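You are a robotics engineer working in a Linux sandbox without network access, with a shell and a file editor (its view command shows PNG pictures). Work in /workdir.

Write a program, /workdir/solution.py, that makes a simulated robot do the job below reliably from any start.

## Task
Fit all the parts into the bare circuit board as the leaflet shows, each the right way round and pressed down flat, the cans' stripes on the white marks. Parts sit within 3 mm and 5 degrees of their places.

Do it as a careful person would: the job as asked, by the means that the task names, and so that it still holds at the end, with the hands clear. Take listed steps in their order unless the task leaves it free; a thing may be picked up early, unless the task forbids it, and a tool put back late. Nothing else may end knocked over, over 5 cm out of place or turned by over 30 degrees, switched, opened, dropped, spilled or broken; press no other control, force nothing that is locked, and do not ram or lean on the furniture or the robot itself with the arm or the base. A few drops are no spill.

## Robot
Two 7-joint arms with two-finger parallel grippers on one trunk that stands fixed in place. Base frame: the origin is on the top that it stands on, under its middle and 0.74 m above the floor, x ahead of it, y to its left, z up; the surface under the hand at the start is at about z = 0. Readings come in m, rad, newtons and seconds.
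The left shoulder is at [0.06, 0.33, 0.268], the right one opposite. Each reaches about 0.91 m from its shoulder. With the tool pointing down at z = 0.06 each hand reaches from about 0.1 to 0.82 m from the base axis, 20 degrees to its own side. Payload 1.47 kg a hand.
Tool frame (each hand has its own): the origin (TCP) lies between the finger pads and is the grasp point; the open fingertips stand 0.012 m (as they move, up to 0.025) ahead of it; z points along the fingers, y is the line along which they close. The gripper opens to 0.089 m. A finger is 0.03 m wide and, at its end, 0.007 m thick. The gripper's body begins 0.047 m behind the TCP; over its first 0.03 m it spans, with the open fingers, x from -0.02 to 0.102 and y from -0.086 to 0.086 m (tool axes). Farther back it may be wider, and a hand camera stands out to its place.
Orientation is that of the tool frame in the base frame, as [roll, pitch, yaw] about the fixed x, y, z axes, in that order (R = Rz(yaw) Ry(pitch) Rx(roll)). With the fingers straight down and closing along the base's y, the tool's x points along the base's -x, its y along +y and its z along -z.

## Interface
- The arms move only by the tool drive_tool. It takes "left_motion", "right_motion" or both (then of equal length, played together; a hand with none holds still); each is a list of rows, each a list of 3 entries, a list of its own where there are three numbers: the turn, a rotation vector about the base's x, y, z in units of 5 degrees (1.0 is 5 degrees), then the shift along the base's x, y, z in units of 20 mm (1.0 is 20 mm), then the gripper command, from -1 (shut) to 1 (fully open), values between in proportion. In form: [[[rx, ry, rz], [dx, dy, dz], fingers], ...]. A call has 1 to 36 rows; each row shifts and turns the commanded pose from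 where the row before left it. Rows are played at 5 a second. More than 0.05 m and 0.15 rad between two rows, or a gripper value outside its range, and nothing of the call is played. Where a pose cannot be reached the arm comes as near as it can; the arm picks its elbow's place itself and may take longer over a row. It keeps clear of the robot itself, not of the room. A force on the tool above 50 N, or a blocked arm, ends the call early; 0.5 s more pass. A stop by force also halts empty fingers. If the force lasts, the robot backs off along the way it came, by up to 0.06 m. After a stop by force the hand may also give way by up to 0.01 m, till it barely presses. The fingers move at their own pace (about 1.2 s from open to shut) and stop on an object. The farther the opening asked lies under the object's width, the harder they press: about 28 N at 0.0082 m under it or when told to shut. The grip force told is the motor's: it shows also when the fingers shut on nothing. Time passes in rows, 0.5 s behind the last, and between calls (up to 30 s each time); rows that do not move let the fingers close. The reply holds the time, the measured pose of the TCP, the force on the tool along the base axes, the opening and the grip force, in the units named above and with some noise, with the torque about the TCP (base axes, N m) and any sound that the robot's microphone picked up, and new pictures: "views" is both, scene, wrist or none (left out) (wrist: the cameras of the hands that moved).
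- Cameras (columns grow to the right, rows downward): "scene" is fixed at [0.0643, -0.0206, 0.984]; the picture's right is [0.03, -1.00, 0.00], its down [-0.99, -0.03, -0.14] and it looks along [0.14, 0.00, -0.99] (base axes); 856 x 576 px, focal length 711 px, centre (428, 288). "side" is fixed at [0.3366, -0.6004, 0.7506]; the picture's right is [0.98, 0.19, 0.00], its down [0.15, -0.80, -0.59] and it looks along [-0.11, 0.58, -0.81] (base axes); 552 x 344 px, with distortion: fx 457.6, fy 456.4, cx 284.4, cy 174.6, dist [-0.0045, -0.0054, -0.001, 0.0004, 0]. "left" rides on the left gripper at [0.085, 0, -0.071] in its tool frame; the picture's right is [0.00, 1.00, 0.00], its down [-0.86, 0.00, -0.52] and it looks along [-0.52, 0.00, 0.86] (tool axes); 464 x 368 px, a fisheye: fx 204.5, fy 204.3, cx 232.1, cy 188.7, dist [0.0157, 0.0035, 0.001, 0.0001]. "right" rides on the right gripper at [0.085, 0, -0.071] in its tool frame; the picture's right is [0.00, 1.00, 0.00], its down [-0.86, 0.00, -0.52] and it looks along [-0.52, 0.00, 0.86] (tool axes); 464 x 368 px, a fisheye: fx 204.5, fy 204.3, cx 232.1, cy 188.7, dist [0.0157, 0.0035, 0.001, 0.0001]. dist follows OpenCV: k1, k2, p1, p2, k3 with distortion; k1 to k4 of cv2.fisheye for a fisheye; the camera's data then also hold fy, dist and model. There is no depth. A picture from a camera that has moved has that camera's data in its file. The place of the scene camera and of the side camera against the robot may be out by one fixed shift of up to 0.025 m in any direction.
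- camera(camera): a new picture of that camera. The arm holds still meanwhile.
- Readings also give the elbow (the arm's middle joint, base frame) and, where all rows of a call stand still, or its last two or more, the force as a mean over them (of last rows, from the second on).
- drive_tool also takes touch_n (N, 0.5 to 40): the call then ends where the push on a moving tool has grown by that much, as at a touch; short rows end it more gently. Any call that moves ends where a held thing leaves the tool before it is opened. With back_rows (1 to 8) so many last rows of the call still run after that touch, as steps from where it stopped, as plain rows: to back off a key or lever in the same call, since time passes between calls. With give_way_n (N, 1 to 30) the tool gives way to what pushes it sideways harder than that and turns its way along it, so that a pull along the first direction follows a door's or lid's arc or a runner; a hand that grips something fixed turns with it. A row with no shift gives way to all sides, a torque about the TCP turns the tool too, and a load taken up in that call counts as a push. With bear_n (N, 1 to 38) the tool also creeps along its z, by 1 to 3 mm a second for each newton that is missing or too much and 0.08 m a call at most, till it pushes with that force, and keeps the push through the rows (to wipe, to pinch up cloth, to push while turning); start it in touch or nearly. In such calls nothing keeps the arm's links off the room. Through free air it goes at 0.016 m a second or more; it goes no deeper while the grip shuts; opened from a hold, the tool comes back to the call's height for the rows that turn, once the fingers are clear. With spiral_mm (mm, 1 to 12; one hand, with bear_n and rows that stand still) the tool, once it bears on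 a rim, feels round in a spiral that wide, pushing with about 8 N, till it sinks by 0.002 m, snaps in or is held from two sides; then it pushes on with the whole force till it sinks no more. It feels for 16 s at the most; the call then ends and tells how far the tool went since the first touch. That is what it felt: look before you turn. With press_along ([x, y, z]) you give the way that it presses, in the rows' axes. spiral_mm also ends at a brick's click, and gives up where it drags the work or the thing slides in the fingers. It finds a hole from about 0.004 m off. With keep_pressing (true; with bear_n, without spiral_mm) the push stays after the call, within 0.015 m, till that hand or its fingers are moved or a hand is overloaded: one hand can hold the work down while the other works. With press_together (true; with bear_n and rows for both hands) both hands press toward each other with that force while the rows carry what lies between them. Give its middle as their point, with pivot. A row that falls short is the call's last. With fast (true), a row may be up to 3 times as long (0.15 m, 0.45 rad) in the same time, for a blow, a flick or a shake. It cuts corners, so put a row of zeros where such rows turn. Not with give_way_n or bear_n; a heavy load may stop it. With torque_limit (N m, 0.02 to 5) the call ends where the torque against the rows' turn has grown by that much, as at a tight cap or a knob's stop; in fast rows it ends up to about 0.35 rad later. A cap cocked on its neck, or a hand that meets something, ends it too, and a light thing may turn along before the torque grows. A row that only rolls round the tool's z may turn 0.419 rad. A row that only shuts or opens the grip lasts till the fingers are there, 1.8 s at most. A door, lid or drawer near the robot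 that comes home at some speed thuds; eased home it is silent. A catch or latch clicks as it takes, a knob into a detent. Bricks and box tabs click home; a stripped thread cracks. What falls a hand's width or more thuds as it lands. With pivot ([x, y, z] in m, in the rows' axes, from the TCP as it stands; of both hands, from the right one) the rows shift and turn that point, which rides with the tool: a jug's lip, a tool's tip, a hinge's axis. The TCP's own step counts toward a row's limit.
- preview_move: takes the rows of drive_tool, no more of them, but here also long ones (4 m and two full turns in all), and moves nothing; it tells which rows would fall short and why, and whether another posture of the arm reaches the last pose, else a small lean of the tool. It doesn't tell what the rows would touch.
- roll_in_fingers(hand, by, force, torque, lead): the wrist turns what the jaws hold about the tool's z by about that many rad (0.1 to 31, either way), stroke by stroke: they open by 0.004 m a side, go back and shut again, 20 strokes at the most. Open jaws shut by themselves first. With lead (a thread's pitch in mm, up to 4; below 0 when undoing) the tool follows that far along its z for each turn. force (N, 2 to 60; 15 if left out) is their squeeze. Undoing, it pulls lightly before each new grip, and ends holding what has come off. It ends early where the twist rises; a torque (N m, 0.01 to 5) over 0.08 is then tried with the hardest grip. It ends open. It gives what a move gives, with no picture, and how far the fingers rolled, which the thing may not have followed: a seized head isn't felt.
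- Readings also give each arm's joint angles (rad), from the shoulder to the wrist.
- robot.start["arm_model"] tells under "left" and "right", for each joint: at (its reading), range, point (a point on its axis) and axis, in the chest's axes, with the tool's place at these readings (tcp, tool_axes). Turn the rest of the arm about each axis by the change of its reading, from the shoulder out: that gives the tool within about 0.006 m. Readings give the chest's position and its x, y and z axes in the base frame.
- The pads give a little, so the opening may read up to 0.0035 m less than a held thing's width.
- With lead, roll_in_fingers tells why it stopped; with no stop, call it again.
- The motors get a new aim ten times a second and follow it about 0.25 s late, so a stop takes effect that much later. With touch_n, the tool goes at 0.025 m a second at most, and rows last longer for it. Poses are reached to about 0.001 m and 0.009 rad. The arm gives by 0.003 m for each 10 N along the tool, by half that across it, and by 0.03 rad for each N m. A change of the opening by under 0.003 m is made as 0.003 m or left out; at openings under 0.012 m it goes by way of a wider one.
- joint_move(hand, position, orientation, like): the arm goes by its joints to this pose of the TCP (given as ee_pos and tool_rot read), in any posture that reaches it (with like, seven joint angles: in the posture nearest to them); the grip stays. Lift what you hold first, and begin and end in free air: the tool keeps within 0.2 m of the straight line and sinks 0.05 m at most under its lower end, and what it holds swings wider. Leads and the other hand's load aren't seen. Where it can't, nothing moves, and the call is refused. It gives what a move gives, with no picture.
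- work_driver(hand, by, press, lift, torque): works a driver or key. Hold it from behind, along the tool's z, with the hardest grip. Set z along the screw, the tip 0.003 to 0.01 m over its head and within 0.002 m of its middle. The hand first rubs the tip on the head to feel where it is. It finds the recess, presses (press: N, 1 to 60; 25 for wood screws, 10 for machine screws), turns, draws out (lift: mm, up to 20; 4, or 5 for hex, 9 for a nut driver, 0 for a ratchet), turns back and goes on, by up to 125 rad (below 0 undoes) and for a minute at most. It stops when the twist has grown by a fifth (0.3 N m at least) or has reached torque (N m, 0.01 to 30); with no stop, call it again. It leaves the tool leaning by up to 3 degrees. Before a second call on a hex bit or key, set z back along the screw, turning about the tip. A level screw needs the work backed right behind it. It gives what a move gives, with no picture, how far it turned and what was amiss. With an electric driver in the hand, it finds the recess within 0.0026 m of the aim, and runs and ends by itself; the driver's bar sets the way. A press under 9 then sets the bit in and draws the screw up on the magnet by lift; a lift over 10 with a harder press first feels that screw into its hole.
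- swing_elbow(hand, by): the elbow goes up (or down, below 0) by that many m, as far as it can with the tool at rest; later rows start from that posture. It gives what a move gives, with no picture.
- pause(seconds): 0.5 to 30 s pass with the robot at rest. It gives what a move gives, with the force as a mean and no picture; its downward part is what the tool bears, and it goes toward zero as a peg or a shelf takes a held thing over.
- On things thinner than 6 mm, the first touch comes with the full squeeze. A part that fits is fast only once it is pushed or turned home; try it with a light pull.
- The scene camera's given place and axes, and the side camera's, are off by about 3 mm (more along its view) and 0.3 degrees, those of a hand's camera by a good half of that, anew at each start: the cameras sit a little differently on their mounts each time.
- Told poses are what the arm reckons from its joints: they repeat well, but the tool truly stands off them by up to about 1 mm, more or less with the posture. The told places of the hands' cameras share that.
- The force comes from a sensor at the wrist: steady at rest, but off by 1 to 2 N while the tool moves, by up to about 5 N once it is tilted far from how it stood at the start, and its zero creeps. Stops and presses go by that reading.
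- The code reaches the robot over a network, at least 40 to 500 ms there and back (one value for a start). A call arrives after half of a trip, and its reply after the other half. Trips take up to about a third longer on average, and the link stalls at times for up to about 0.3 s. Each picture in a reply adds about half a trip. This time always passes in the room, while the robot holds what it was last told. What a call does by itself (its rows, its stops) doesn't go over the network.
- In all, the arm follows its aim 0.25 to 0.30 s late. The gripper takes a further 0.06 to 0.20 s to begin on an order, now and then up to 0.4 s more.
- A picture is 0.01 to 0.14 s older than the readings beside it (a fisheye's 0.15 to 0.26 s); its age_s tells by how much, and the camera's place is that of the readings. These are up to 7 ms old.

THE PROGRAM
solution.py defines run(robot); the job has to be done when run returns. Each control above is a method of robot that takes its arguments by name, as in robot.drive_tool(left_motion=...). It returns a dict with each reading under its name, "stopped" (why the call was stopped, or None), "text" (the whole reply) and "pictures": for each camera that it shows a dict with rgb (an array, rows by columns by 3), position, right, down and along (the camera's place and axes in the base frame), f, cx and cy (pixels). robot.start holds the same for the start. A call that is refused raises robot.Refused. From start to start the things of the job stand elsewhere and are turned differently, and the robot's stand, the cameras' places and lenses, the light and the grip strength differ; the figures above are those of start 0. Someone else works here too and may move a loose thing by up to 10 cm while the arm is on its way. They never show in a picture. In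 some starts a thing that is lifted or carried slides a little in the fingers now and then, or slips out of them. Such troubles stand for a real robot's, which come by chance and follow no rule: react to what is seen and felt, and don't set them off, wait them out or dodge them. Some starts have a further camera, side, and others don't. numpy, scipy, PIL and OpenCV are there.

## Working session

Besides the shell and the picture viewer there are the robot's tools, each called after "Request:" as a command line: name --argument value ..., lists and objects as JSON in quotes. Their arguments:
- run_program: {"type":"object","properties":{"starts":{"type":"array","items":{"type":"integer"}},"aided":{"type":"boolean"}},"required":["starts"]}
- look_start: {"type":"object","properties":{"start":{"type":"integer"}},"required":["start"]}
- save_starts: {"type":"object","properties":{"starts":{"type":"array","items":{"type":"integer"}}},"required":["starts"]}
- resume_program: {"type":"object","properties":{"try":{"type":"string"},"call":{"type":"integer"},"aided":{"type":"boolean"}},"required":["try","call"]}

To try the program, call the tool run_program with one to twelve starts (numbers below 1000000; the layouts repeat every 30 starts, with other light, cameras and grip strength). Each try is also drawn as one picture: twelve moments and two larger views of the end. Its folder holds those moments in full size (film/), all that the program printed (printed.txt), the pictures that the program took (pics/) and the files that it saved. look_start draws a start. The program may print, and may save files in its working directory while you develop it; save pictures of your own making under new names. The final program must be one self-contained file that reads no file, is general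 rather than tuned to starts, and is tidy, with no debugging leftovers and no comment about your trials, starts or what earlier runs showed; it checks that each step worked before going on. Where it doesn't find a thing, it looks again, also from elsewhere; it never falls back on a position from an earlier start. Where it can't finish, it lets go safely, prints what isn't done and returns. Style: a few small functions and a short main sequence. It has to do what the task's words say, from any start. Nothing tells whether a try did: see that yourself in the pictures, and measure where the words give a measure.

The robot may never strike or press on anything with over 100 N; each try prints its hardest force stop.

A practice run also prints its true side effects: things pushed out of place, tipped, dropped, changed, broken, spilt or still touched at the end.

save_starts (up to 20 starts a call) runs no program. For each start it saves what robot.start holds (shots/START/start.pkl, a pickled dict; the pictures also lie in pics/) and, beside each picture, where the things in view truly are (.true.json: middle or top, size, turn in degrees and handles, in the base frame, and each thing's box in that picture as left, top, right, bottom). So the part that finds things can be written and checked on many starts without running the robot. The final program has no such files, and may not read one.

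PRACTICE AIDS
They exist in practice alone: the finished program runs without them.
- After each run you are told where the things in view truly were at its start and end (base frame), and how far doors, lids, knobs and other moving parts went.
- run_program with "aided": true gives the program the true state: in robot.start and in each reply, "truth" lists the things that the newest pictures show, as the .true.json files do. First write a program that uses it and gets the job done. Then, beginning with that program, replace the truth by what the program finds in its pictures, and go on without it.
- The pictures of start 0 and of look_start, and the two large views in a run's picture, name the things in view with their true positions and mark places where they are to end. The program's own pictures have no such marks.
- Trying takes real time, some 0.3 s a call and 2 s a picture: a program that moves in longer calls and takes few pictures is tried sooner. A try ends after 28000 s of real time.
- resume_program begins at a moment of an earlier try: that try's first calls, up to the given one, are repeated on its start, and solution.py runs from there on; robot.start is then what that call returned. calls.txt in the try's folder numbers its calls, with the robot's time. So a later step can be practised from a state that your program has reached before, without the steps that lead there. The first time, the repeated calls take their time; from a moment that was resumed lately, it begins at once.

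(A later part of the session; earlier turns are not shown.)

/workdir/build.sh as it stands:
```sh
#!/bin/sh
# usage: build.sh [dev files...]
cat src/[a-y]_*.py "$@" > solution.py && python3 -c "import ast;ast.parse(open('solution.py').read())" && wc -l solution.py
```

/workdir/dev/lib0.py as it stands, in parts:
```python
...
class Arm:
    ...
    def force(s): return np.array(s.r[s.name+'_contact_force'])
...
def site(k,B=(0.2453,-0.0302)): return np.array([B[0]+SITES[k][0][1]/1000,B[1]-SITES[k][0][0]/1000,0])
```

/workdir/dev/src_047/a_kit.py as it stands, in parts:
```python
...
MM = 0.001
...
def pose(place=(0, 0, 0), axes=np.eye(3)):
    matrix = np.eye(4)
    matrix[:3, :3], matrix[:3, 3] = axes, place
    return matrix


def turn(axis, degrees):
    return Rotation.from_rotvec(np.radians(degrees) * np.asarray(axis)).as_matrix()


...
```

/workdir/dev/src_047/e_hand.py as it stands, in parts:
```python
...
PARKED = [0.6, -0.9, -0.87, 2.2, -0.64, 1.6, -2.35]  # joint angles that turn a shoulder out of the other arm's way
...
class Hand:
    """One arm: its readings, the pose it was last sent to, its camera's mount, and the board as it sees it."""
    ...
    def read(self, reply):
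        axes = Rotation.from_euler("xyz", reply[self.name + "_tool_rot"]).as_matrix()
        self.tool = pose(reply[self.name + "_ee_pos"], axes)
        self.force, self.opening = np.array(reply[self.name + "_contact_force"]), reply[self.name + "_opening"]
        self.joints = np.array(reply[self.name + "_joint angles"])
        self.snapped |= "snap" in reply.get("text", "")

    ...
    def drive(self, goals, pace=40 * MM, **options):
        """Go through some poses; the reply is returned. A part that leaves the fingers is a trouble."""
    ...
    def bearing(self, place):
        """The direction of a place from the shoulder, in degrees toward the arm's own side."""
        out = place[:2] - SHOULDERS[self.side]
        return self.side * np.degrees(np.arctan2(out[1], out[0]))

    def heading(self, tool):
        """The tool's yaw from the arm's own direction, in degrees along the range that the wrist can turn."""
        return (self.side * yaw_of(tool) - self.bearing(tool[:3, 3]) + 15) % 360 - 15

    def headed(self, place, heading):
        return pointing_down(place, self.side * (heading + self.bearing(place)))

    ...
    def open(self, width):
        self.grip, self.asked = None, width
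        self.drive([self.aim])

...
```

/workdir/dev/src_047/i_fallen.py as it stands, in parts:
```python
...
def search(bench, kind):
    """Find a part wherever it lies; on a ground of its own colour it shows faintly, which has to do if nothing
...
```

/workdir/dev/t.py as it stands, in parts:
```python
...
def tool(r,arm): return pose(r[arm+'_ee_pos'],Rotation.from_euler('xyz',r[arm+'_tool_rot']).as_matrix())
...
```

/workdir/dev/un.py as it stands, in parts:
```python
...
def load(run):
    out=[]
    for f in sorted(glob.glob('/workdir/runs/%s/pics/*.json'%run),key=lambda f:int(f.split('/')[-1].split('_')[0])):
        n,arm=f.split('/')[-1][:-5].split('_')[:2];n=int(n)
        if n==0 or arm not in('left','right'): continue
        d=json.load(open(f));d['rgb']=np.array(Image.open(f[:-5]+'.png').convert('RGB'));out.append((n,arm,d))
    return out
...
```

View /workdir/v/scan.png

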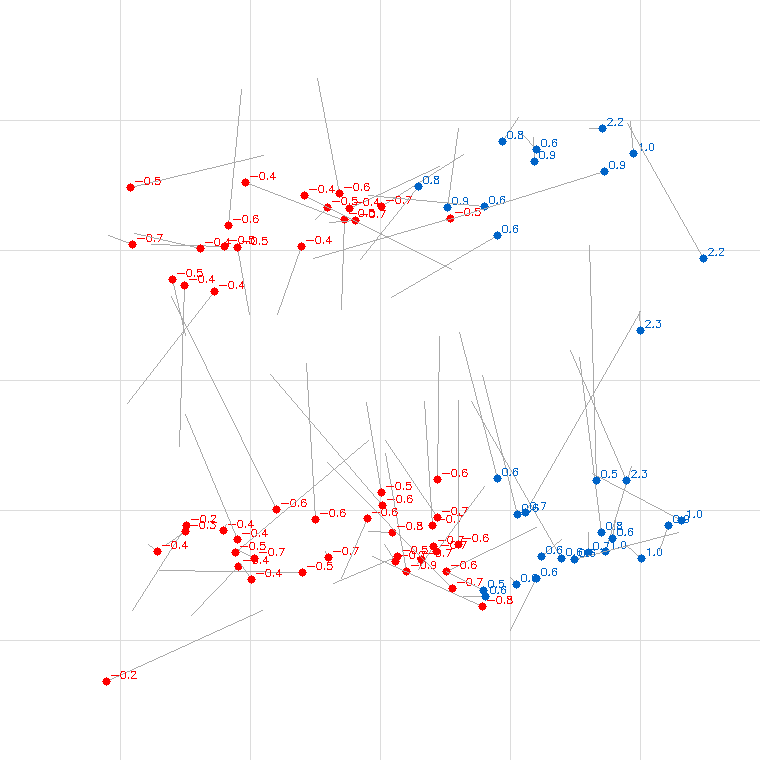

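```bash
cd /workdir; python3 - <<'E'
import glob,re,numpy as np
flip=0;tot=0
for f in sorted(glob.glob('/workdir/runs/0[34]*_start*/trace.txt')):
    if int(f.split('/')[3][:3])<36 or '045' in f: continue
    L=open(f).read().split('\n');site=None;seq=[]
    def flush():
        if any(s[0]=='J' for s in seq) and len(seq)<9 and site[0]!='F': print(f.split('/')[3][:3]+f.split('/')[3][9:],site,' '.join(seq))
    for i,l in enumerate(L):
        if '=====' in l or 'closed' in l:
            flush();seq=[]
            if '=====' in l: site=l.split()[-3]
        m=re.search(r' press (1[5-9]|2\d) +(SNAP )?\[(.*?)\]\[(.*?)\](.*)',l)
        if m:
            c=re.search(r'\[ *(\S+) +(\S+) +(\S+) *\]\[ *\S+ +\S+ +(\S+?) *\]',L[i-2].split('press')[1]) if 'press 6' in L[i-2] else None
            snap='SNAP' in l+L[i+1];sunk=' press 39' in L[i+1]
            if c: seq.append('%s(%s,%s,%s|%.0f)'%('S' if snap else 's' if sunk else 'J',*c.groups()[:3],float(c.group(4))))
            path=[tuple(map(float,p.split('/'))) for p in m.group(5).split()]
            if sunk and not m.group(2):
                tot+=1;ref=[z for z,F in path if F>=7]
                if ref and path[-1][0]>max(ref[0]-.8,3): flip+=1;print('   FLIP',site,snap,m.group(5)[:90],'|',L[i+1].split(']')[-1][:70])
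print(flip,tot)
E
```

```text
0365 C5 J(-0.3,-0.3,5.4|0)
0365 C6 J(0.,-0.7,5.3|0)
03711 BZ J(0.7,0.1,6.|-0) s(-0.4,0.7,7.3|0)
03723 L1 J(0.1,0.,7.8|0) J(-0.4,-0.2,7.9|-0) S(0.6,-0.,6.8|-0)
03726 C1 J(0.1,0.5,6.1|0) J(0.4,0.3,5.9|-0) S(-0.2,0.3,4.4|-0)
03726 C3 J(0.6,0.2,6.3|-0) S(-0.1,0.3,5.6|0)
03810 C4 J(0.4,0.,6.4|0) S(-0.,-0.2,5.1|0)
03810 L1 J(1.,0.1,6.2|-0) S(0.4,0.7,5.1|-0)
03812 C4 J(0.5,-0.1,5.9|0) S(-0.1,-0.2,5.2|-0)
03813 C1 J(0.2,0.1,6.2|0) S(0.1,0.3,5.8|0)
03827 C4 J(0.4,-0.2,6.1|-0) S(-0.5,-0.1,5.3|-0)
03828 L1 J(0.5,0.1,6.4|-0) S(-0.,0.7,5.1|0)
03829 C4 J(0.2,0.,5.8|-0) J(0.4,0.,5.7|-0) S(-0.3,0.2,5.7|-0)
03910 C5 J(0.1,0.2,6.|-0) S(1.7,-0.,4.9|-0)
03917 T1 J(0.1,-0.2,6.2|0) S(-0.,-0.1,5.|-180)
03926 BZ J(0.,0.2,5.6|-0) J(-0.6,-0.6,5.8|-12) J(0.1,0.3,5.7|12) J(-0.2,-0.7,5.8|-24) J(-0.6,-0.2,4.7|24)
04113 BZ J(0.1,-0.4,6.2|-0) J(-0.9,-0.7,6.2|-12) J(0.1,-0.7,5.3|12) s(-0.1,-0.2,3.9|48)
04646 C1 J(0.4,-0.,5.4|-0) J(0.4,0.4,5.3|-0) S(0.1,0.3,5.1|-0)
04646 C3 J(0.4,-0.1,5.|0) J(-0.2,0.3,5.5|0) S(0.,0.2,5.|-0)
   FLIP C4 False  5.4/7 5.4/11 5.4/14 5.4/19 5.4/24 5.4/27 5.2/30 |  3.8/31 2.3/33 0.7/33 -2.6/29 -3.4/34
04646 C4 J(0.1,-0.3,7.1|0) J(0.1,-0.6,6.8|0) J(0.3,-0.6,7.1|-0) J(0.5,-0.6,6.7|-8) J(-0.2,-0.1,6.7|8) J(-0.7,-0.3,5.8|-0) s(0.2,-0.6,6.6|-8)
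04859 BZ J(-0.2,-0.4,6.4|-0) J(-0.,-0.2,6.5|-0) S(0.2,0.,7.7|-12)
1 148
```

```bash
cd /workdir && for p in "037_start11 213" "048_start59 156" "037_start26 622" "037_start26 752" "048_start46 205" "037_start23 1376"; do set -- $p; echo $1 $(awk -v t=$2 '$2>=t-1.6 && $2<=t+2.2 {printf "%s@%s ",$1,$2}' runs/$1/calls.txt); done; cat > /tmp/rub.py <<'E'
def run(robot):
    np.set_printoptions(precision=1,suppress=True,linewidth=200)
    s=dict(robot.start)
    name=min(('left','right'),key=lambda n:s[n+'_ee_pos'][2])
    p=robot.camera(camera=name);s['pictures']=p['pictures'];robot.start=s
    h=Hand(robot,name,1 if name=='left' else -1);h.asked=0;T0=h.tool;out=['%s'%h.force];mid=h.aim
    for d in (X,-X,Y,-Y):
        h.drive([pose(3*MM*d)@mid,mid],pace=4*MM);out.append('%.1f/%.0f'%((h.tool-T0)[2,3]*1000,h.force[2]))
        if h.snapped: break
    print(*out,h.snapped)
E
./build.sh /tmp/rub.py
```

```text
037_start11 135@211.7 136@212.6 137@213.4 138@214.7
048_start59 103@154.9 104@155.8 105@157.2 106@158.1
037_start26 360@621.3 361@622.5 362@624.0
037_start26 450@750.5 451@751.7 452@753.2
048_start46 133@203.5 134@204.3 135@205.1 136@206.6
037_start23 764@1374.9 765@1375.8 766@1377.4
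1608 solution.py
```

Request:
resume_program --try "037_start11" --call 137 --aided true

```text
start 11: the program ran to its end; ended at 218 s after 5 calls; force stops 0; side effects: tht buzzer is still touched; picture: runs/059_start11/film.png
truly, at the start (base frame, m): round buzzer middle [0.198, 0.163, 0.016], turned -90.0 degrees; blue relay middle [0.198, -0.223, 0.019], turned -90.0 degrees; green terminal connector middle [0.198, 0.287, 0.02], turned -90.0 degrees; small transformer middle [0.198, 0.225, 0.02], turned -90.0 degrees; red film capacitor middle [0.198, -0.285, 0.021], turned -90.0 degrees; red film capacitor middle [0.198, -0.347, 0.021], turned -90.0 degrees; orange blade fuse middle [0.26, 0.287, 0.017], turned -90.0 degrees; orange blade fuse middle [0.26, 0.225, 0.017], turned -90.0 degrees; black can capacitor middle [0.322, 0.287, 0.024], turned -90.0 degrees; black can capacitor middle [0.322, 0.225, 0.024], turned -90.0 degrees; black can capacitor middle [0.26, 0.163, 0.024], turned -90.0 degrees; green control card middle [0.259, -0.223, 0.025], turned -90.0 degrees; heat sink middle [0.323, -0.232, 0.03], turned -90.0 degrees; heat sink middle [0.323, -0.338, 0.03], turned -90.0 degrees; copper ring inductor middle [0.26, -0.291, 0.03], turned -90.0 degrees; brown can capacitor middle [0.26, -0.347, 0.031], turned -90.0 degrees
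truly, at the end (base frame, m): round buzzer middle [0.218, -0.003, 0.028], turned -106.0 degrees; blue relay middle [0.207, -0.112, 0.025], turned -90.0 degrees; green terminal connector middle [0.198, 0.287, 0.02], turned -90.0 degrees; small transformer middle [0.198, 0.225, 0.02], turned -90.0 degrees; red film capacitor middle [0.198, -0.285, 0.021], turned -90.0 degrees; red film capacitor middle [0.198, -0.347, 0.021], turned -90.0 degrees; orange blade fuse middle [0.26, 0.287, 0.017], turned -90.0 degrees; orange blade fuse middle [0.26, 0.225, 0.017], turned -90.0 degrees; black can capacitor middle [0.322, 0.287, 0.024], turned -90.0 degrees; black can capacitor middle [0.322, 0.225, 0.024], turned -90.0 degrees; black can capacitor middle [0.26, 0.163, 0.024], turned -90.0 degrees; green control card middle [0.259, -0.223, 0.025], turned -90.0 degrees; heat sink middle [0.323, -0.232, 0.03], turned -90.0 degrees; heat sink middle [0.323, -0.338, 0.03], turned -90.0 degrees; copper ring inductor middle [0.26, -0.291, 0.03], turned -90.0 degrees; brown can capacitor middle [0.26, -0.347, 0.031], turned -90.0 degrees
[-2.  -4.5 15. ] -0.1/15 -0.1/15 -0.3/12 -0.3/12 False
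```

Request:
resume_program --try "048_start59" --call 104 --aided true

```text
start 59: the program ran to its end; ended at 160 s after 5 calls; force stops 0; side effects: tht buzzer is still touched; picture: runs/060_start59/film.png
truly, at the start (base frame, m): round buzzer middle [0.198, 0.163, 0.016], turned -90.0 degrees; blue relay middle [0.198, -0.223, 0.019], turned -90.0 degrees; green terminal connector middle [0.198, 0.287, 0.02], turned -90.0 degrees; small transformer middle [0.198, 0.225, 0.02], turned -90.0 degrees; red film capacitor middle [0.198, -0.285, 0.021], turned -90.0 degrees; red film capacitor middle [0.198, -0.347, 0.021], turned -90.0 degrees; orange blade fuse middle [0.26, 0.287, 0.017], turned -90.0 degrees; orange blade fuse middle [0.26, 0.225, 0.017], turned -90.0 degrees; black can capacitor middle [0.322, 0.287, 0.024], turned -90.0 degrees; black can capacitor middle [0.322, 0.225, 0.024], turned -90.0 degrees; black can capacitor middle [0.26, 0.163, 0.024], turned -90.0 degrees; green control card middle [0.259, -0.223, 0.025], turned -90.0 degrees; heat sink middle [0.323, -0.232, 0.03], turned -90.0 degrees; heat sink middle [0.323, -0.338, 0.03], turned -90.0 degrees; copper ring inductor middle [0.26, -0.291, 0.03], turned -90.0 degrees; brown can capacitor middle [0.26, -0.347, 0.031], turned -90.0 degrees
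truly, at the end (base frame, m): round buzzer middle [0.217, -0.004, 0.023], turned -90.0 degrees; blue relay middle [0.198, -0.223, 0.019], turned -90.0 degrees; green terminal connector middle [0.198, 0.287, 0.02], turned -90.0 degrees; small transformer middle [0.198, 0.225, 0.02], turned -90.0 degrees; red film capacitor middle [0.198, -0.285, 0.021], turned -90.0 degrees; red film capacitor middle [0.198, -0.347, 0.021], turned -90.0 degrees; orange blade fuse middle [0.26, 0.287, 0.017], turned -90.0 degrees; orange blade fuse middle [0.26, 0.225, 0.017], turned -90.0 degrees; black can capacitor middle [0.322, 0.287, 0.024], turned -90.0 degrees; black can capacitor middle [0.322, 0.225, 0.024], turned -90.0 degrees; black can capacitor middle [0.26, 0.163, 0.024], turned -90.0 degrees; green control card middle [0.259, -0.223, 0.025], turned -90.0 degrees; heat sink middle [0.323, -0.232, 0.03], turned -90.0 degrees; heat sink middle [0.323, -0.338, 0.03], turned -90.0 degrees; copper ring inductor middle [0.26, -0.291, 0.03], turned -90.0 degrees; brown can capacitor middle [0.26, -0.347, 0.031], turned -90.0 degrees
[-3.8 -4.4 19.3] -0.1/19 -0.2/20 -0.2/20 -4.7/7 False
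```

Request:
resume_program --try "037_start26" --call 361 --aided true

```text
start 26: the program ran to its end; ended at 628 s after 5 calls; force stops 0; side effects: tht can c is still touched; picture: runs/061_start26/film.png
truly, at the start (base frame, m): round buzzer middle [0.198, 0.163, 0.016], turned -90.0 degrees; blue relay middle [0.198, -0.223, 0.019], turned -90.0 degrees; green terminal connector middle [0.198, 0.287, 0.02], turned -90.0 degrees; small transformer middle [0.198, 0.225, 0.02], turned -90.0 degrees; red film capacitor middle [0.198, -0.285, 0.021], turned -90.0 degrees; red film capacitor middle [0.198, -0.347, 0.021], turned -90.0 degrees; orange blade fuse middle [0.26, 0.287, 0.017], turned -90.0 degrees; orange blade fuse middle [0.26, 0.225, 0.017], turned -90.0 degrees; black can capacitor middle [0.322, 0.287, 0.024], turned -90.0 degrees; black can capacitor middle [0.322, 0.225, 0.024], turned -90.0 degrees; black can capacitor middle [0.26, 0.163, 0.024], turned -90.0 degrees; green control card middle [0.259, -0.223, 0.025], turned -90.0 degrees; heat sink middle [0.323, -0.232, 0.03], turned -90.0 degrees; heat sink middle [0.323, -0.338, 0.03], turned -90.0 degrees; copper ring inductor middle [0.26, -0.291, 0.03], turned -90.0 degrees; brown can capacitor middle [0.26, -0.347, 0.031], turned -90.0 degrees
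truly, at the end (base frame, m): round buzzer middle [0.217, -0.004, 0.023], turned -90.0 degrees; blue relay middle [0.207, -0.112, 0.025], turned -90.0 degrees; green terminal connector middle [0.207, 0.054, 0.027], turned -90.0 degrees; small transformer middle [0.207, 0.021, 0.027], turned -90.0 degrees; red film capacitor middle [0.203, -0.076, 0.027], turned -90.0 degrees; red film capacitor middle [0.226, -0.076, 0.027], turned -90.0 degrees; orange blade fuse middle [0.253, 0.054, 0.031], turned -90.0 degrees; orange blade fuse middle [0.279, 0.054, 0.031], turned -90.0 degrees; black can capacitor middle [0.322, 0.287, 0.024], turned -90.0 degrees; black can capacitor middle [0.322, 0.225, 0.024], turned -90.0 degrees; black can capacitor middle [0.286, 0.022, 0.036], turned -91.0 degrees; green control card middle [0.259, -0.223, 0.025], turned -90.0 degrees; heat sink middle [0.323, -0.232, 0.03], turned -90.0 degrees; heat sink middle [0.323, -0.338, 0.03], turned -90.0 degrees; copper ring inductor middle [0.26, -0.291, 0.03], turned -90.0 degrees; brown can capacitor middle [0.26, -0.347, 0.031], turned -90.0 degrees
[-1.6 -3.7 14.7] 0.0/17 0.0/18 -0.1/13 -0.1/14 False
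```

Request:
resume_program --try "037_start26" --call 451 --aided true

```text
start 26: the program ran to its end; ended at 758 s after 5 calls; force stops 0; side effects: tht can a is still touched; picture: runs/062_start26/film.png
truly, at the start (base frame, m): round buzzer middle [0.198, 0.163, 0.016], turned -90.0 degrees; blue relay middle [0.198, -0.223, 0.019], turned -90.0 degrees; green terminal connector middle [0.198, 0.287, 0.02], turned -90.0 degrees; small transformer middle [0.198, 0.225, 0.02], turned -90.0 degrees; red film capacitor middle [0.198, -0.285, 0.021], turned -90.0 degrees; red film capacitor middle [0.198, -0.347, 0.021], turned -90.0 degrees; orange blade fuse middle [0.26, 0.287, 0.017], turned -90.0 degrees; orange blade fuse middle [0.26, 0.225, 0.017], turned -90.0 degrees; black can capacitor middle [0.322, 0.287, 0.024], turned -90.0 degrees; black can capacitor middle [0.322, 0.225, 0.024], turned -90.0 degrees; black can capacitor middle [0.26, 0.163, 0.024], turned -90.0 degrees; green control card middle [0.259, -0.223, 0.025], turned -90.0 degrees; heat sink middle [0.323, -0.232, 0.03], turned -90.0 degrees; heat sink middle [0.323, -0.338, 0.03], turned -90.0 degrees; copper ring inductor middle [0.26, -0.291, 0.03], turned -90.0 degrees; brown can capacitor middle [0.26, -0.347, 0.031], turned -90.0 degrees
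truly, at the end (base frame, m): round buzzer middle [0.217, -0.004, 0.023], turned -90.0 degrees; blue relay middle [0.207, -0.112, 0.025], turned -90.0 degrees; green terminal connector middle [0.207, 0.054, 0.027], turned -90.0 degrees; small transformer middle [0.207, 0.021, 0.027], turned -90.0 degrees; red film capacitor middle [0.203, -0.076, 0.027], turned -90.0 degrees; red film capacitor middle [0.226, -0.076, 0.027], turned -90.0 degrees; orange blade fuse middle [0.253, 0.054, 0.031], turned -90.0 degrees; orange blade fuse middle [0.279, 0.054, 0.031], turned -90.0 degrees; black can capacitor middle [0.239, 0.024, 0.036], turned -93.0 degrees; black can capacitor middle [0.261, 0.022, 0.03], turned -90.0 degrees; black can capacitor middle [0.285, 0.022, 0.03], turned -90.0 degrees; green control card middle [0.259, -0.223, 0.025], turned -90.0 degrees; heat sink middle [0.323, -0.232, 0.03], turned -90.0 degrees; heat sink middle [0.323, -0.338, 0.03], turned -90.0 degrees; copper ring inductor middle [0.26, -0.291, 0.03], turned -90.0 degrees; brown can capacitor middle [0.26, -0.347, 0.031], turned -90.0 degrees
[-1.9 -6.5 13.8] -0.2/12 0.0/12 -0.4/9 -0.3/10 False
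```

```bash
cd /workdir; python3 - <<'E'
import glob,re,numpy as np,collections
D=collections.defaultdict(list);M=collections.defaultdict(list)
K=dict(C1='can',C2='can',C3='can',C5='film',C6='film',F1='F',F2='F',Q1='Q',Q2='Q')
for f in sorted(glob.glob('/workdir/runs/0[34]*_start*/trace.txt')):
    if int(f.split('/')[3][:3])<36: continue
    L=open(f).read().split('\n');site=None
    for i,l in enumerate(L):
        if '=====' in l: site=l.split()[-3];site=K.get(site,site)
        m=re.search(r' press (1[5-9]|2\d) +(SNAP )?\[(.*?)\]\[(.*?)\](.*)',l)
        if m and 'SNAP' in l+L[i+1]:
            path=[tuple(map(float,p.split('/'))) for p in (m.group(5)+L[i+1].split(']')[-1]).split()]
            if not path: continue
            ref=[z for z,F in path if F>=7] or [path[0][0]];mx=0
            for z,F in path:
                mx=max(mx,F)
                if z<max(ref[0]-.8,3): break
            D[site].append(mx);M[site].append(max(F for z,F in path))
for k in D: print(k,len(D[k]),'begin',np.percentile(D[k],[10,50,80,90]).round(),sorted(D[k])[-5:],'peak',np.percentile(M[k],[10,50,90,100]).round())
E
```

```text
film 61 begin [10. 14. 16. 17.] [18.0, 18.0, 19.0, 20.0, 20.0] peak [13. 19. 25. 27.]
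F 32 begin [14. 16. 18. 19.] [19.0, 19.0, 19.0, 19.0, 20.0] peak [20. 22. 25. 29.]
BZ 27 begin [ 7.  9. 11. 12.] [11.0, 12.0, 12.0, 13.0, 13.0] peak [ 7.  9. 13. 24.]
J1 23 begin [ 6.  8. 10. 12.] [10.0, 12.0, 12.0, 12.0, 12.0] peak [ 6.  9. 12. 12.]
K1 29 begin [14. 16. 19. 19.] [19.0, 19.0, 19.0, 20.0, 22.0] peak [19. 23. 28. 30.]
T2 25 begin [ 5.  8. 10. 11.] [10.0, 11.0, 11.0, 12.0, 12.0] peak [ 6.  8. 12. 13.]
can 72 begin [ 7. 10. 12. 12.] [13.0, 15.0, 15.0, 18.0, 18.0] peak [ 8. 10. 13. 42.]
U1 22 begin [ 9. 10. 11. 11.] [11.0, 11.0, 11.0, 12.0, 12.0] peak [ 9. 10. 12. 14.]
Q 55 begin [11. 15. 17. 19.] [19.0, 20.0, 20.0, 20.0, 22.0] peak [15. 21. 26. 29.]
C4 31 begin [ 9. 14. 18. 19.] [18.0, 19.0, 19.0, 20.0, 23.0] peak [10. 14. 19. 31.]
L1 28 begin [11. 14. 16. 16.] [16.0, 16.0, 17.0, 17.0, 18.0] peak [15. 21. 25. 27.]
T1 28 begin [10. 12. 16. 16.] [16.0, 16.0, 16.0, 16.0, 16.0] peak [12. 14. 23. 24.]
```

```bash
cd /workdir && sed -n 755,800p runs/047_start59/calls.txt | awk '{printf "%s@%s:%s ",$1,$2,substr($4,1,4)}'; cat > /tmp/x3.py <<'E'
def run(robot):
    np.set_printoptions(precision=2,suppress=True,linewidth=200)
    print(robot.start['text'][:1500])
    print([j['range'] for j in robot.start['arm_model']['left']['joints']] if 'arm_model' in robot.start else '')
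E
./build.sh /tmp/x3.py; python3 -c "
import pickle;s=pickle.load(open('/workdir/shots/0/start.pkl','rb'));m=s['arm_model']['left'];print(type(m),m.keys() if hasattr(m,'keys') else '');print([j['range'] for j in m['joints']])"
```

```text
755@1135.6:prev 756@1135.7:prev 757@1135.8:prev 758@1136.8:driv 759@1137.7:driv 760@1138.6:driv 761@1139.6:driv 762@1140.7:driv 763@1146.1:prev 764@1146.2:prev 765@1146.2:prev 766@1147.3:driv 767@1148.1:driv 768@1149.1:driv 769@1150.0:driv 770@1151.1:driv 771@1155.8:prev 772@1155.9:prev 773@1156.0:prev 774@1157.0:driv 775@1157.9:driv 776@1158.8:driv 777@1159.7:driv 778@1160.9:driv 779@1165.9:prev 780@1166.0:prev 781@1166.0:prev 782@1167.1:driv 783@1167.9:driv 784@1168.9:driv 785@1169.8:driv 786@1170.9:driv 787@1176.0:prev 788@1176.0:prev 789@1176.1:prev 790@1177.2:driv 791@1178.0:driv 792@1179.0:driv 793@1179.9:driv 794@1181.0:driv 795@1185.9:prev 796@1186.0:prev 797@1186.1:prev 798@1187.2:driv 799@1188.0:driv 800@1189.0:driv 1602 solution.py
<class 'dict'> dict_keys(['at', 'range', 'point', 'axis', 'slides', 'tcp', 'tool_axes'])Traceback (most recent call last):
  File "<string>", line 2, in <module>
    import pickle;s=pickle.load(open('/workdir/shots/0/start.pkl','rb'));m=s['arm_model']['left'];print(type(m),m.keys() if hasattr(m,'keys') else '');print([j['range'] for j in m['joints']])
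                                                                                                                                                                                  ~^^^^^^^^^^
KeyError: 'joints'
```

```bash
cd /workdir && sed -n 715,756p runs/047_start59/calls.txt | awk '{printf "%s@%s:%s ",$1,$2,substr($4,1,4)}'; python3 -c "
import pickle;s=pickle.load(open('/workdir/shots/0/start.pkl','rb'));m=s['arm_model']['left'];print(m['range'])"; cat > /tmp/x3.py <<'E'
def run(robot):
    print(robot.start['text'][:1500])
E
./build.sh /tmp/x3.py
```

```text
715@1039.6:driv 716@1039.7:came 717@1039.8:prev 718@1043.0:driv 719@1044.3:driv 720@1044.3:came 721@1044.5:prev 722@1047.7:driv 723@1049.0:driv 724@1049.1:came 725@1079.2:prev 726@1081.1:driv 727@1085.5:driv 728@1087.6:driv 729@1089.0:driv 730@1090.5:driv 731@1091.7:driv 732@1096.7:prev 733@1096.8:prev 734@1096.9:prev 735@1097.1:prev 736@1097.2:prev 737@1103.9:driv 738@1107.0:driv 739@1112.2:prev 740@1112.2:prev 741@1112.3:prev 742@1115.6:driv 743@1116.9:driv 744@1117.8:driv 745@1118.7:driv 746@1120.1:driv 747@1124.8:prev 748@1124.8:prev 749@1124.9:prev 750@1126.0:driv 751@1126.8:driv 752@1127.8:driv 753@1128.7:driv 754@1129.8:driv 755@1135.6:prev 756@1135.7:prev [[-3.05433, 3.05433], [-2.02458, 2.05949], [-3.05433, 3.05433], [-0.05236, 3.15905], [-3.05433, 3.05433], [-1.65806, 3.10669], [-3.05433, 3.05433]]
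1600 solution.py
```

Request:
resume_program --try "047_start59" --call 760 --aided true

```text
start 59: the program ran to its end; ended at 1138 s after 0 calls; force stops 1, the hardest at 50 N; side effects: tht buzzer is still touched; picture: runs/063_start59/film.png
truly, at the start (base frame, m): round buzzer middle [0.198, 0.163, 0.016], turned -90.0 degrees; blue relay middle [0.198, -0.223, 0.019], turned -90.0 degrees; green terminal connector middle [0.198, 0.287, 0.02], turned -90.0 degrees; small transformer middle [0.198, 0.225, 0.02], turned -90.0 degrees; red film capacitor middle [0.198, -0.285, 0.021], turned -90.0 degrees; red film capacitor middle [0.198, -0.347, 0.021], turned -90.0 degrees; orange blade fuse middle [0.26, 0.287, 0.017], turned -90.0 degrees; orange blade fuse middle [0.26, 0.225, 0.017], turned -90.0 degrees; black can capacitor middle [0.322, 0.287, 0.024], turned -90.0 degrees; black can capacitor middle [0.322, 0.225, 0.024], turned -90.0 degrees; black can capacitor middle [0.26, 0.163, 0.024], turned -90.0 degrees; green control card middle [0.259, -0.223, 0.025], turned -90.0 degrees; heat sink middle [0.323, -0.232, 0.03], turned -90.0 degrees; heat sink middle [0.323, -0.338, 0.03], turned -90.0 degrees; copper ring inductor middle [0.26, -0.291, 0.03], turned -90.0 degrees; brown can capacitor middle [0.26, -0.347, 0.031], turned -90.0 degrees
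truly, at the end (base frame, m): round buzzer middle [0.208, -0.095, 0.225], turned 68.0 degrees; blue relay middle [0.207, -0.112, 0.025], turned -90.0 degrees; green terminal connector middle [0.198, 0.287, 0.02], turned -90.0 degrees; small transformer middle [0.198, 0.225, 0.02], turned -90.0 degrees; red film capacitor middle [0.198, -0.285, 0.021], turned -90.0 degrees; red film capacitor middle [0.198, -0.347, 0.021], turned -90.0 degrees; orange blade fuse middle [0.26, 0.287, 0.017], turned -90.0 degrees; orange blade fuse middle [0.26, 0.225, 0.017], turned -90.0 degrees; black can capacitor middle [0.322, 0.287, 0.024], turned -90.0 degrees; black can capacitor middle [0.322, 0.225, 0.024], turned -90.0 degrees; black can capacitor middle [0.26, 0.163, 0.024], turned -90.0 degrees; green control card middle [0.259, -0.223, 0.025], turned -90.0 degrees; heat sink middle [0.323, -0.232, 0.03], turned -90.0 degrees; heat sink middle [0.323, -0.338, 0.03], turned -90.0 degrees; copper ring inductor middle [0.26, -0.291, 0.03], turned -90.0 degrees; brown can capacitor middle [0.26, -0.347, 0.031], turned -90.0 degrees
time: 1138.0
left_ee_pos: [0.2071, -0.0779, 0.2409]
left_tool_rot: [-3.136, -0.36, -1.569]
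left_contact_force: [0.6, 1.5, 0.1]
left_mean force: [0.8, 1.67, 0.06]
left_torque: [-0.21, 0.09, -0.04]
left_opening: 0.0117
left_finger_force: 28.0
left_joint angles: [3.063, -0.538, -1.489, 1.922, 2.505, -0.96, -2.929]
left_elbow: [0.21, 0.289, 0.522]
right_ee_pos: [0.3302, -0.5497, 0.2998]
right_tool_rot: [-3.14, -0.004, 2.267]
right_contact_force: [-0.3, -0.1, -0.1]
right_mean force: [-0.46, -0.13, -0.13]
right_torque: [0.02, -0.04, -0.01]
right_opening: 0.0884
right_finger_force: 0.0
right_joint angles: [0.595, -0.862, -0.878, 2.213, -0.623, 1.573, -2.337]
right_elbow: [-0.084, -0.4759, 0.4841]
left joints allow a turn about the tool's z of: [0.175, -6.283]
chest position: [-0.0, -0.0001, 0.268]
chest axes: [[1.0, 0.0, 0.0], [0.0, 1.0, 0.0], [0.0, 0.0, 1.0]]
hardest press of base, trunk or arm so far: 40 N
stops so far: 2, the hardest at 50 N
```

```bash
cd /workdir; cat > /tmp/x3.py <<'E'
def run(robot):
    np.set_printoptions(precision=2,suppress=True,linewidth=200)
    s=dict(robot.start);s['pictures']=robot.camera(camera='left')['pictures'];robot.start=s
    h=Hand(robot,'left',1);h.asked=0
    def jm(tag,tool,like):
        k=dict(like=like) if like else {}
        try: r=robot.joint_move(hand='left',position=tool[:3,3].tolist(),orientation=Rotation.from_matrix(tool[:3,:3]).as_euler('xyz').tolist(),**k)
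        except robot.Refused as e: print(tag,'REFUSED',str(e)[:300]);return False
        h.read(r);h.aim=h.tool;print(tag,'ok',h.joints,h.tool[:3,3],h.opening,r['stopped']);return True
    def up(place,heading): return h.headed(np.array(place),heading),np.radians([-11-h.bearing(np.array(place)),0,0,130,0,60,heading-175]).tolist()
    print(h.heading(h.tool))
    for tag,(t,l) in [('hub',up([.27,0,.24],100)),('hub',up([.27,0,.24],280)),('hi',up([.27,0,.4],170)),('side',up([.35,.25,.35],170)),('park',(h.rest,PARKED)),('parkfree',(h.rest,None))]:
        if jm(tag,t,l): break
E
./build.sh /tmp/x3.py
```

```text
1611 solution.py
```

Request:
resume_program --try "047_start59" --call 760 --aided true

```text
start 59: the program ran to its end; ended at 1143 s after 7 calls; force stops 0; side effects: tht buzzer is still touched; picture: runs/064_start59/film.png
truly, at the start (base frame, m): round buzzer middle [0.198, 0.163, 0.016], turned -90.0 degrees; blue relay middle [0.198, -0.223, 0.019], turned -90.0 degrees; green terminal connector middle [0.198, 0.287, 0.02], turned -90.0 degrees; small transformer middle [0.198, 0.225, 0.02], turned -90.0 degrees; red film capacitor middle [0.198, -0.285, 0.021], turned -90.0 degrees; red film capacitor middle [0.198, -0.347, 0.021], turned -90.0 degrees; orange blade fuse middle [0.26, 0.287, 0.017], turned -90.0 degrees; orange blade fuse middle [0.26, 0.225, 0.017], turned -90.0 degrees; black can capacitor middle [0.322, 0.287, 0.024], turned -90.0 degrees; black can capacitor middle [0.322, 0.225, 0.024], turned -90.0 degrees; black can capacitor middle [0.26, 0.163, 0.024], turned -90.0 degrees; green control card middle [0.259, -0.223, 0.025], turned -90.0 degrees; heat sink middle [0.323, -0.232, 0.03], turned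 -90.0 degrees; heat sink middle [0.323, -0.338, 0.03], turned -90.0 degrees; copper ring inductor middle [0.26, -0.291, 0.03], turned -90.0 degrees; brown can capacitor middle [0.26, -0.347, 0.031], turned -90.0 degrees
truly, at the end (base frame, m): round buzzer middle [0.323, 0.543, 0.279], turned 33.0 degrees; blue relay middle [0.207, -0.112, 0.025], turned -90.0 degrees; green terminal connector middle [0.198, 0.287, 0.02], turned -90.0 degrees; small transformer middle [0.198, 0.225, 0.02], turned -90.0 degrees; red film capacitor middle [0.198, -0.285, 0.021], turned -90.0 degrees; red film capacitor middle [0.198, -0.347, 0.021], turned -90.0 degrees; orange blade fuse middle [0.26, 0.287, 0.017], turned -90.0 degrees; orange blade fuse middle [0.26, 0.225, 0.017], turned -90.0 degrees; black can capacitor middle [0.322, 0.287, 0.024], turned -90.0 degrees; black can capacitor middle [0.322, 0.225, 0.024], turned -90.0 degrees; black can capacitor middle [0.26, 0.163, 0.024], turned -90.0 degrees; green control card middle [0.259, -0.223, 0.025], turned -90.0 degrees; heat sink middle [0.323, -0.232, 0.03], turned -90.0 degrees; heat sink middle [0.323, -0.338, 0.03], turned -90.0 degrees; copper ring inductor middle [0.26, -0.291, 0.03], turned -90.0 degrees; brown can capacitor middle [0.26, -0.347, 0.031], turned -90.0 degrees
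160.33052810630744
hub REFUSED it found no way there; nothing moved
hub REFUSED it found no way there; nothing moved
hi REFUSED it found no way there; nothing moved
side REFUSED it found no way there; nothing moved
park REFUSED it found no way there; nothing moved
parkfree ok [ 1.25 -0.32 -1.65  1.76  2.82 -1.36  0.53] [0.33 0.55 0.3 ] 0.0117 None
```

```bash
cd /workdir && python3 - <<'E'
s=open('/tmp/x3.py').read()
a=s.index("    print(h.heading")
s=s[:a]+'''    jm('parkfree',h.rest,None)
    if jm('park',h.rest,PARKED): return
    for pitch in (45,80):
        via=h.rest@pose([0,0,-.25])@pose(axes=turn(Y,pitch))@pose([0,0,.25])
        print(via[:3,3],via[:3,2])
        if jm('via%d'%pitch,via,None) and jm('park',h.rest,PARKED): return
'''
open('/tmp/x3.py','w').write(s)
E
./build.sh /tmp/x3.py; python3 -c "
import pickle,numpy as np;s=pickle.load(open('/workdir/shots/0/start.pkl','rb'));m=s['arm_model']['left']
for k in m: print(k,np.round(m[k],3).tolist())"
```

```text
1614 solution.py
at [0.661, -0.362, -0.282, 2.244, -0.104, 1.249, -2.712]
range [[-3.054, 3.054], [-2.025, 2.059], [-3.054, 3.054], [-0.052, 3.159], [-3.054, 3.054], [-1.658, 3.107], [-3.054, 3.054]]
point [[0.06, 0.33, 0.0], [0.06, 0.33, 0.0], [-0.022, 0.394, 0.274], [0.024, 0.376, 0.292], [0.345, 0.238, 0.257], [0.345, 0.238, 0.257], [0.414, 0.206, 0.16]]
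axis [[0.0, 0.0, -1.0], [0.614, 0.789, 0.0], [0.28, -0.218, -0.935], [0.384, 0.918, -0.099], [-0.862, 0.395, 0.317], [0.417, 0.909, 0.0], [0.0, -0.0, 1.0]]Traceback (most recent call last):
  File "<string>", line 3, in <module>
    for k in m: print(k,np.round(m[k],3).tolist())
                        ~~~~~~~~^^^^^^^^
    return _wrapfunc(a, 'round', decimals=decimals, out=out)
    return _wrapit(obj, method, *args, **kwds)
    result = getattr(arr, method)(*args, **kwds)
numpy._core._exceptions._UFuncOutputCastingError: Cannot cast ufunc 'multiply' output from dtype('float64') to dtype('bool') with casting rule 'same_kind'
```

Request:
resume_program --try "047_start59" --call 760 --aided true

```text
start 59: the program ran to its end; ended at 1143 s after 5 calls; force stops 0; side effects: tht buzzer is still touched; picture: runs/065_start59/film.png
truly, at the start (base frame, m): round buzzer middle [0.198, 0.163, 0.016], turned -90.0 degrees; blue relay middle [0.198, -0.223, 0.019], turned -90.0 degrees; green terminal connector middle [0.198, 0.287, 0.02], turned -90.0 degrees; small transformer middle [0.198, 0.225, 0.02], turned -90.0 degrees; red film capacitor middle [0.198, -0.285, 0.021], turned -90.0 degrees; red film capacitor middle [0.198, -0.347, 0.021], turned -90.0 degrees; orange blade fuse middle [0.26, 0.287, 0.017], turned -90.0 degrees; orange blade fuse middle [0.26, 0.225, 0.017], turned -90.0 degrees; black can capacitor middle [0.322, 0.287, 0.024], turned -90.0 degrees; black can capacitor middle [0.322, 0.225, 0.024], turned -90.0 degrees; black can capacitor middle [0.26, 0.163, 0.024], turned -90.0 degrees; green control card middle [0.259, -0.223, 0.025], turned -90.0 degrees; heat sink middle [0.323, -0.232, 0.03], turned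 -90.0 degrees; heat sink middle [0.323, -0.338, 0.03], turned -90.0 degrees; copper ring inductor middle [0.26, -0.291, 0.03], turned -90.0 degrees; brown can capacitor middle [0.26, -0.347, 0.031], turned -90.0 degrees
truly, at the end (base frame, m): round buzzer middle [0.323, 0.542, 0.279], turned 32.0 degrees; blue relay middle [0.207, -0.112, 0.025], turned -90.0 degrees; green terminal connector middle [0.198, 0.287, 0.02], turned -90.0 degrees; small transformer middle [0.198, 0.225, 0.02], turned -90.0 degrees; red film capacitor middle [0.198, -0.285, 0.021], turned -90.0 degrees; red film capacitor middle [0.198, -0.347, 0.021], turned -90.0 degrees; orange blade fuse middle [0.26, 0.287, 0.017], turned -90.0 degrees; orange blade fuse middle [0.26, 0.225, 0.017], turned -90.0 degrees; black can capacitor middle [0.322, 0.287, 0.024], turned -90.0 degrees; black can capacitor middle [0.322, 0.225, 0.024], turned -90.0 degrees; black can capacitor middle [0.26, 0.163, 0.024], turned -90.0 degrees; green control card middle [0.259, -0.223, 0.025], turned -90.0 degrees; heat sink middle [0.323, -0.232, 0.03], turned -90.0 degrees; heat sink middle [0.323, -0.338, 0.03], turned -90.0 degrees; copper ring inductor middle [0.26, -0.291, 0.03], turned -90.0 degrees; brown can capacitor middle [0.26, -0.347, 0.031], turned -90.0 degrees
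parkfree ok [ 1.25 -0.31 -1.65  1.76  2.82 -1.36  0.53] [0.33 0.55 0.3 ] 0.0117 None
park REFUSED it found no way there; nothing moved
[0.22 0.41 0.37] [-0.45 -0.54 -0.71]
via45 REFUSED it found no way there; nothing moved
[0.17 0.36 0.51] [-0.63 -0.75 -0.17]
via80 REFUSED it found no way there; nothing moved
```

```bash
cd /workdir && sed -i 's/for pitch in (45,80)/for pitch in (-45,-80)/' /tmp/x3.py && ./build.sh /tmp/x3.py
```

```text
1614 solution.py
```

Request:
resume_program --try "047_start59" --call 760 --aided true

```text
start 59: the program ran to its end; ended at 1146 s after 7 calls; force stops 0; side effects: tht buzzer is still touched; picture: runs/066_start59/film.png
truly, at the start (base frame, m): round buzzer middle [0.198, 0.163, 0.016], turned -90.0 degrees; blue relay middle [0.198, -0.223, 0.019], turned -90.0 degrees; green terminal connector middle [0.198, 0.287, 0.02], turned -90.0 degrees; small transformer middle [0.198, 0.225, 0.02], turned -90.0 degrees; red film capacitor middle [0.198, -0.285, 0.021], turned -90.0 degrees; red film capacitor middle [0.198, -0.347, 0.021], turned -90.0 degrees; orange blade fuse middle [0.26, 0.287, 0.017], turned -90.0 degrees; orange blade fuse middle [0.26, 0.225, 0.017], turned -90.0 degrees; black can capacitor middle [0.322, 0.287, 0.024], turned -90.0 degrees; black can capacitor middle [0.322, 0.225, 0.024], turned -90.0 degrees; black can capacitor middle [0.26, 0.163, 0.024], turned -90.0 degrees; green control card middle [0.259, -0.223, 0.025], turned -90.0 degrees; heat sink middle [0.323, -0.232, 0.03], turned -90.0 degrees; heat sink middle [0.323, -0.338, 0.03], turned -90.0 degrees; copper ring inductor middle [0.26, -0.291, 0.03], turned -90.0 degrees; brown can capacitor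 middle [0.26, -0.347, 0.031], turned -90.0 degrees
truly, at the end (base frame, m): round buzzer middle [0.5, 0.753, 0.492], turned 23.0 degrees; blue relay middle [0.207, -0.112, 0.025], turned -90.0 degrees; green terminal connector middle [0.198, 0.287, 0.02], turned -90.0 degrees; small transformer middle [0.198, 0.225, 0.02], turned -90.0 degrees; red film capacitor middle [0.198, -0.285, 0.021], turned -90.0 degrees; red film capacitor middle [0.198, -0.347, 0.021], turned -90.0 degrees; orange blade fuse middle [0.26, 0.287, 0.017], turned -90.0 degrees; orange blade fuse middle [0.26, 0.225, 0.017], turned -90.0 degrees; black can capacitor middle [0.322, 0.287, 0.024], turned -90.0 degrees; black can capacitor middle [0.322, 0.225, 0.024], turned -90.0 degrees; black can capacitor middle [0.26, 0.163, 0.024], turned -90.0 degrees; green control card middle [0.259, -0.223, 0.025], turned -90.0 degrees; heat sink middle [0.323, -0.232, 0.03], turned -90.0 degrees; heat sink middle [0.323, -0.338, 0.03], turned -90.0 degrees; copper ring inductor middle [0.26, -0.291, 0.03], turned -90.0 degrees; brown can capacitor middle [0.26, -0.347, 0.031], turned -90.0 degrees
parkfree ok [ 1.25 -0.31 -1.65  1.76  2.82 -1.36  0.53] [0.33 0.55 0.3 ] 0.0117 None
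park REFUSED it found no way there; nothing moved
[0.44 0.69 0.37] [ 0.45  0.54 -0.71]
via-45 ok [ 1.05 -0.12 -1.55  1.7   2.6  -0.74  0.6 ] [0.44 0.69 0.37] 0.0117 None
park REFUSED it found no way there; nothing moved
[0.49 0.74 0.51] [ 0.63  0.75 -0.17]
via-80 ok [ 1.23  0.34 -1.97  1.87  2.19 -0.07  1.27] [0.49 0.74 0.51] 0.0117 None
park REFUSED it found no way there; nothing moved
```

```bash
cd /workdir && python3 - <<'E'
s=open('/tmp/x3.py').read()
a=s.index("    jm('parkfree'")
s=s[:a]+'''    via=h.rest@pose([0,0,-.25])@pose(axes=turn(Y,-80))@pose([0,0,.25])
    if not jm('via direct',via,None): jm('parkfree',h.rest,None);jm('via',via,None)
    jm('via like',via,PARKED)
    jm('park',h.rest,PARKED)
'''
open('/tmp/x3.py','w').write(s)
E
./build.sh /tmp/x3.py
```

```text
1612 solution.py
```

Request:
resume_program --try "047_start59" --call 760 --aided true

```text
start 59: the program ran to its end; ended at 1146 s after 6 calls; force stops 0; side effects: tht buzzer is still touched; picture: runs/067_start59/film.png
truly, at the start (base frame, m): round buzzer middle [0.198, 0.163, 0.016], turned -90.0 degrees; blue relay middle [0.198, -0.223, 0.019], turned -90.0 degrees; green terminal connector middle [0.198, 0.287, 0.02], turned -90.0 degrees; small transformer middle [0.198, 0.225, 0.02], turned -90.0 degrees; red film capacitor middle [0.198, -0.285, 0.021], turned -90.0 degrees; red film capacitor middle [0.198, -0.347, 0.021], turned -90.0 degrees; orange blade fuse middle [0.26, 0.287, 0.017], turned -90.0 degrees; orange blade fuse middle [0.26, 0.225, 0.017], turned -90.0 degrees; black can capacitor middle [0.322, 0.287, 0.024], turned -90.0 degrees; black can capacitor middle [0.322, 0.225, 0.024], turned -90.0 degrees; black can capacitor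 middle [0.26, 0.163, 0.024], turned -90.0 degrees; green control card middle [0.259, -0.223, 0.025], turned -90.0 degrees; heat sink middle [0.323, -0.232, 0.03], turned -90.0 degrees; heat sink middle [0.323, -0.338, 0.03], turned -90.0 degrees; copper ring inductor middle [0.26, -0.291, 0.03], turned -90.0 degrees; brown can capacitor middle [0.26, -0.347, 0.031], turned -90.0 degrees
truly, at the end (base frame, m): round buzzer middle [0.5, 0.753, 0.492], turned 24.0 degrees; blue relay middle [0.207, -0.112, 0.025], turned -90.0 degrees; green terminal connector middle [0.198, 0.287, 0.02], turned -90.0 degrees; small transformer middle [0.198, 0.225, 0.02], turned -90.0 degrees; red film capacitor middle [0.198, -0.285, 0.021], turned -90.0 degrees; red film capacitor middle [0.198, -0.347, 0.021], turned -90.0 degrees; orange blade fuse middle [0.26, 0.287, 0.017], turned -90.0 degrees; orange blade fuse middle [0.26, 0.225, 0.017], turned -90.0 degrees; black can capacitor middle [0.322, 0.287, 0.024], turned -90.0 degrees; black can capacitor middle [0.322, 0.225, 0.024], turned -90.0 degrees; black can capacitor middle [0.26, 0.163, 0.024], turned -90.0 degrees; green control card middle [0.259, -0.223, 0.025], turned -90.0 degrees; heat sink middle [0.323, -0.232, 0.03], turned -90.0 degrees; heat sink middle [0.323, -0.338, 0.03], turned -90.0 degrees; copper ring inductor middle [0.26, -0.291, 0.03], turned -90.0 degrees; brown can capacitor middle [0.26, -0.347, 0.031], turned -90.0 degrees
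via direct REFUSED it found no way there; nothing moved
parkfree ok [ 1.26 -0.3  -1.67  1.76  2.83 -1.36  0.52] [0.33 0.55 0.3 ] 0.0117 None
via ok [ 0.66 -0.24 -1.02  2.02  1.2  -0.59  1.87] [0.49 0.74 0.51] 0.0117 None
via like REFUSED it found no way there; nothing moved
park REFUSED it found no way there; nothing moved
```

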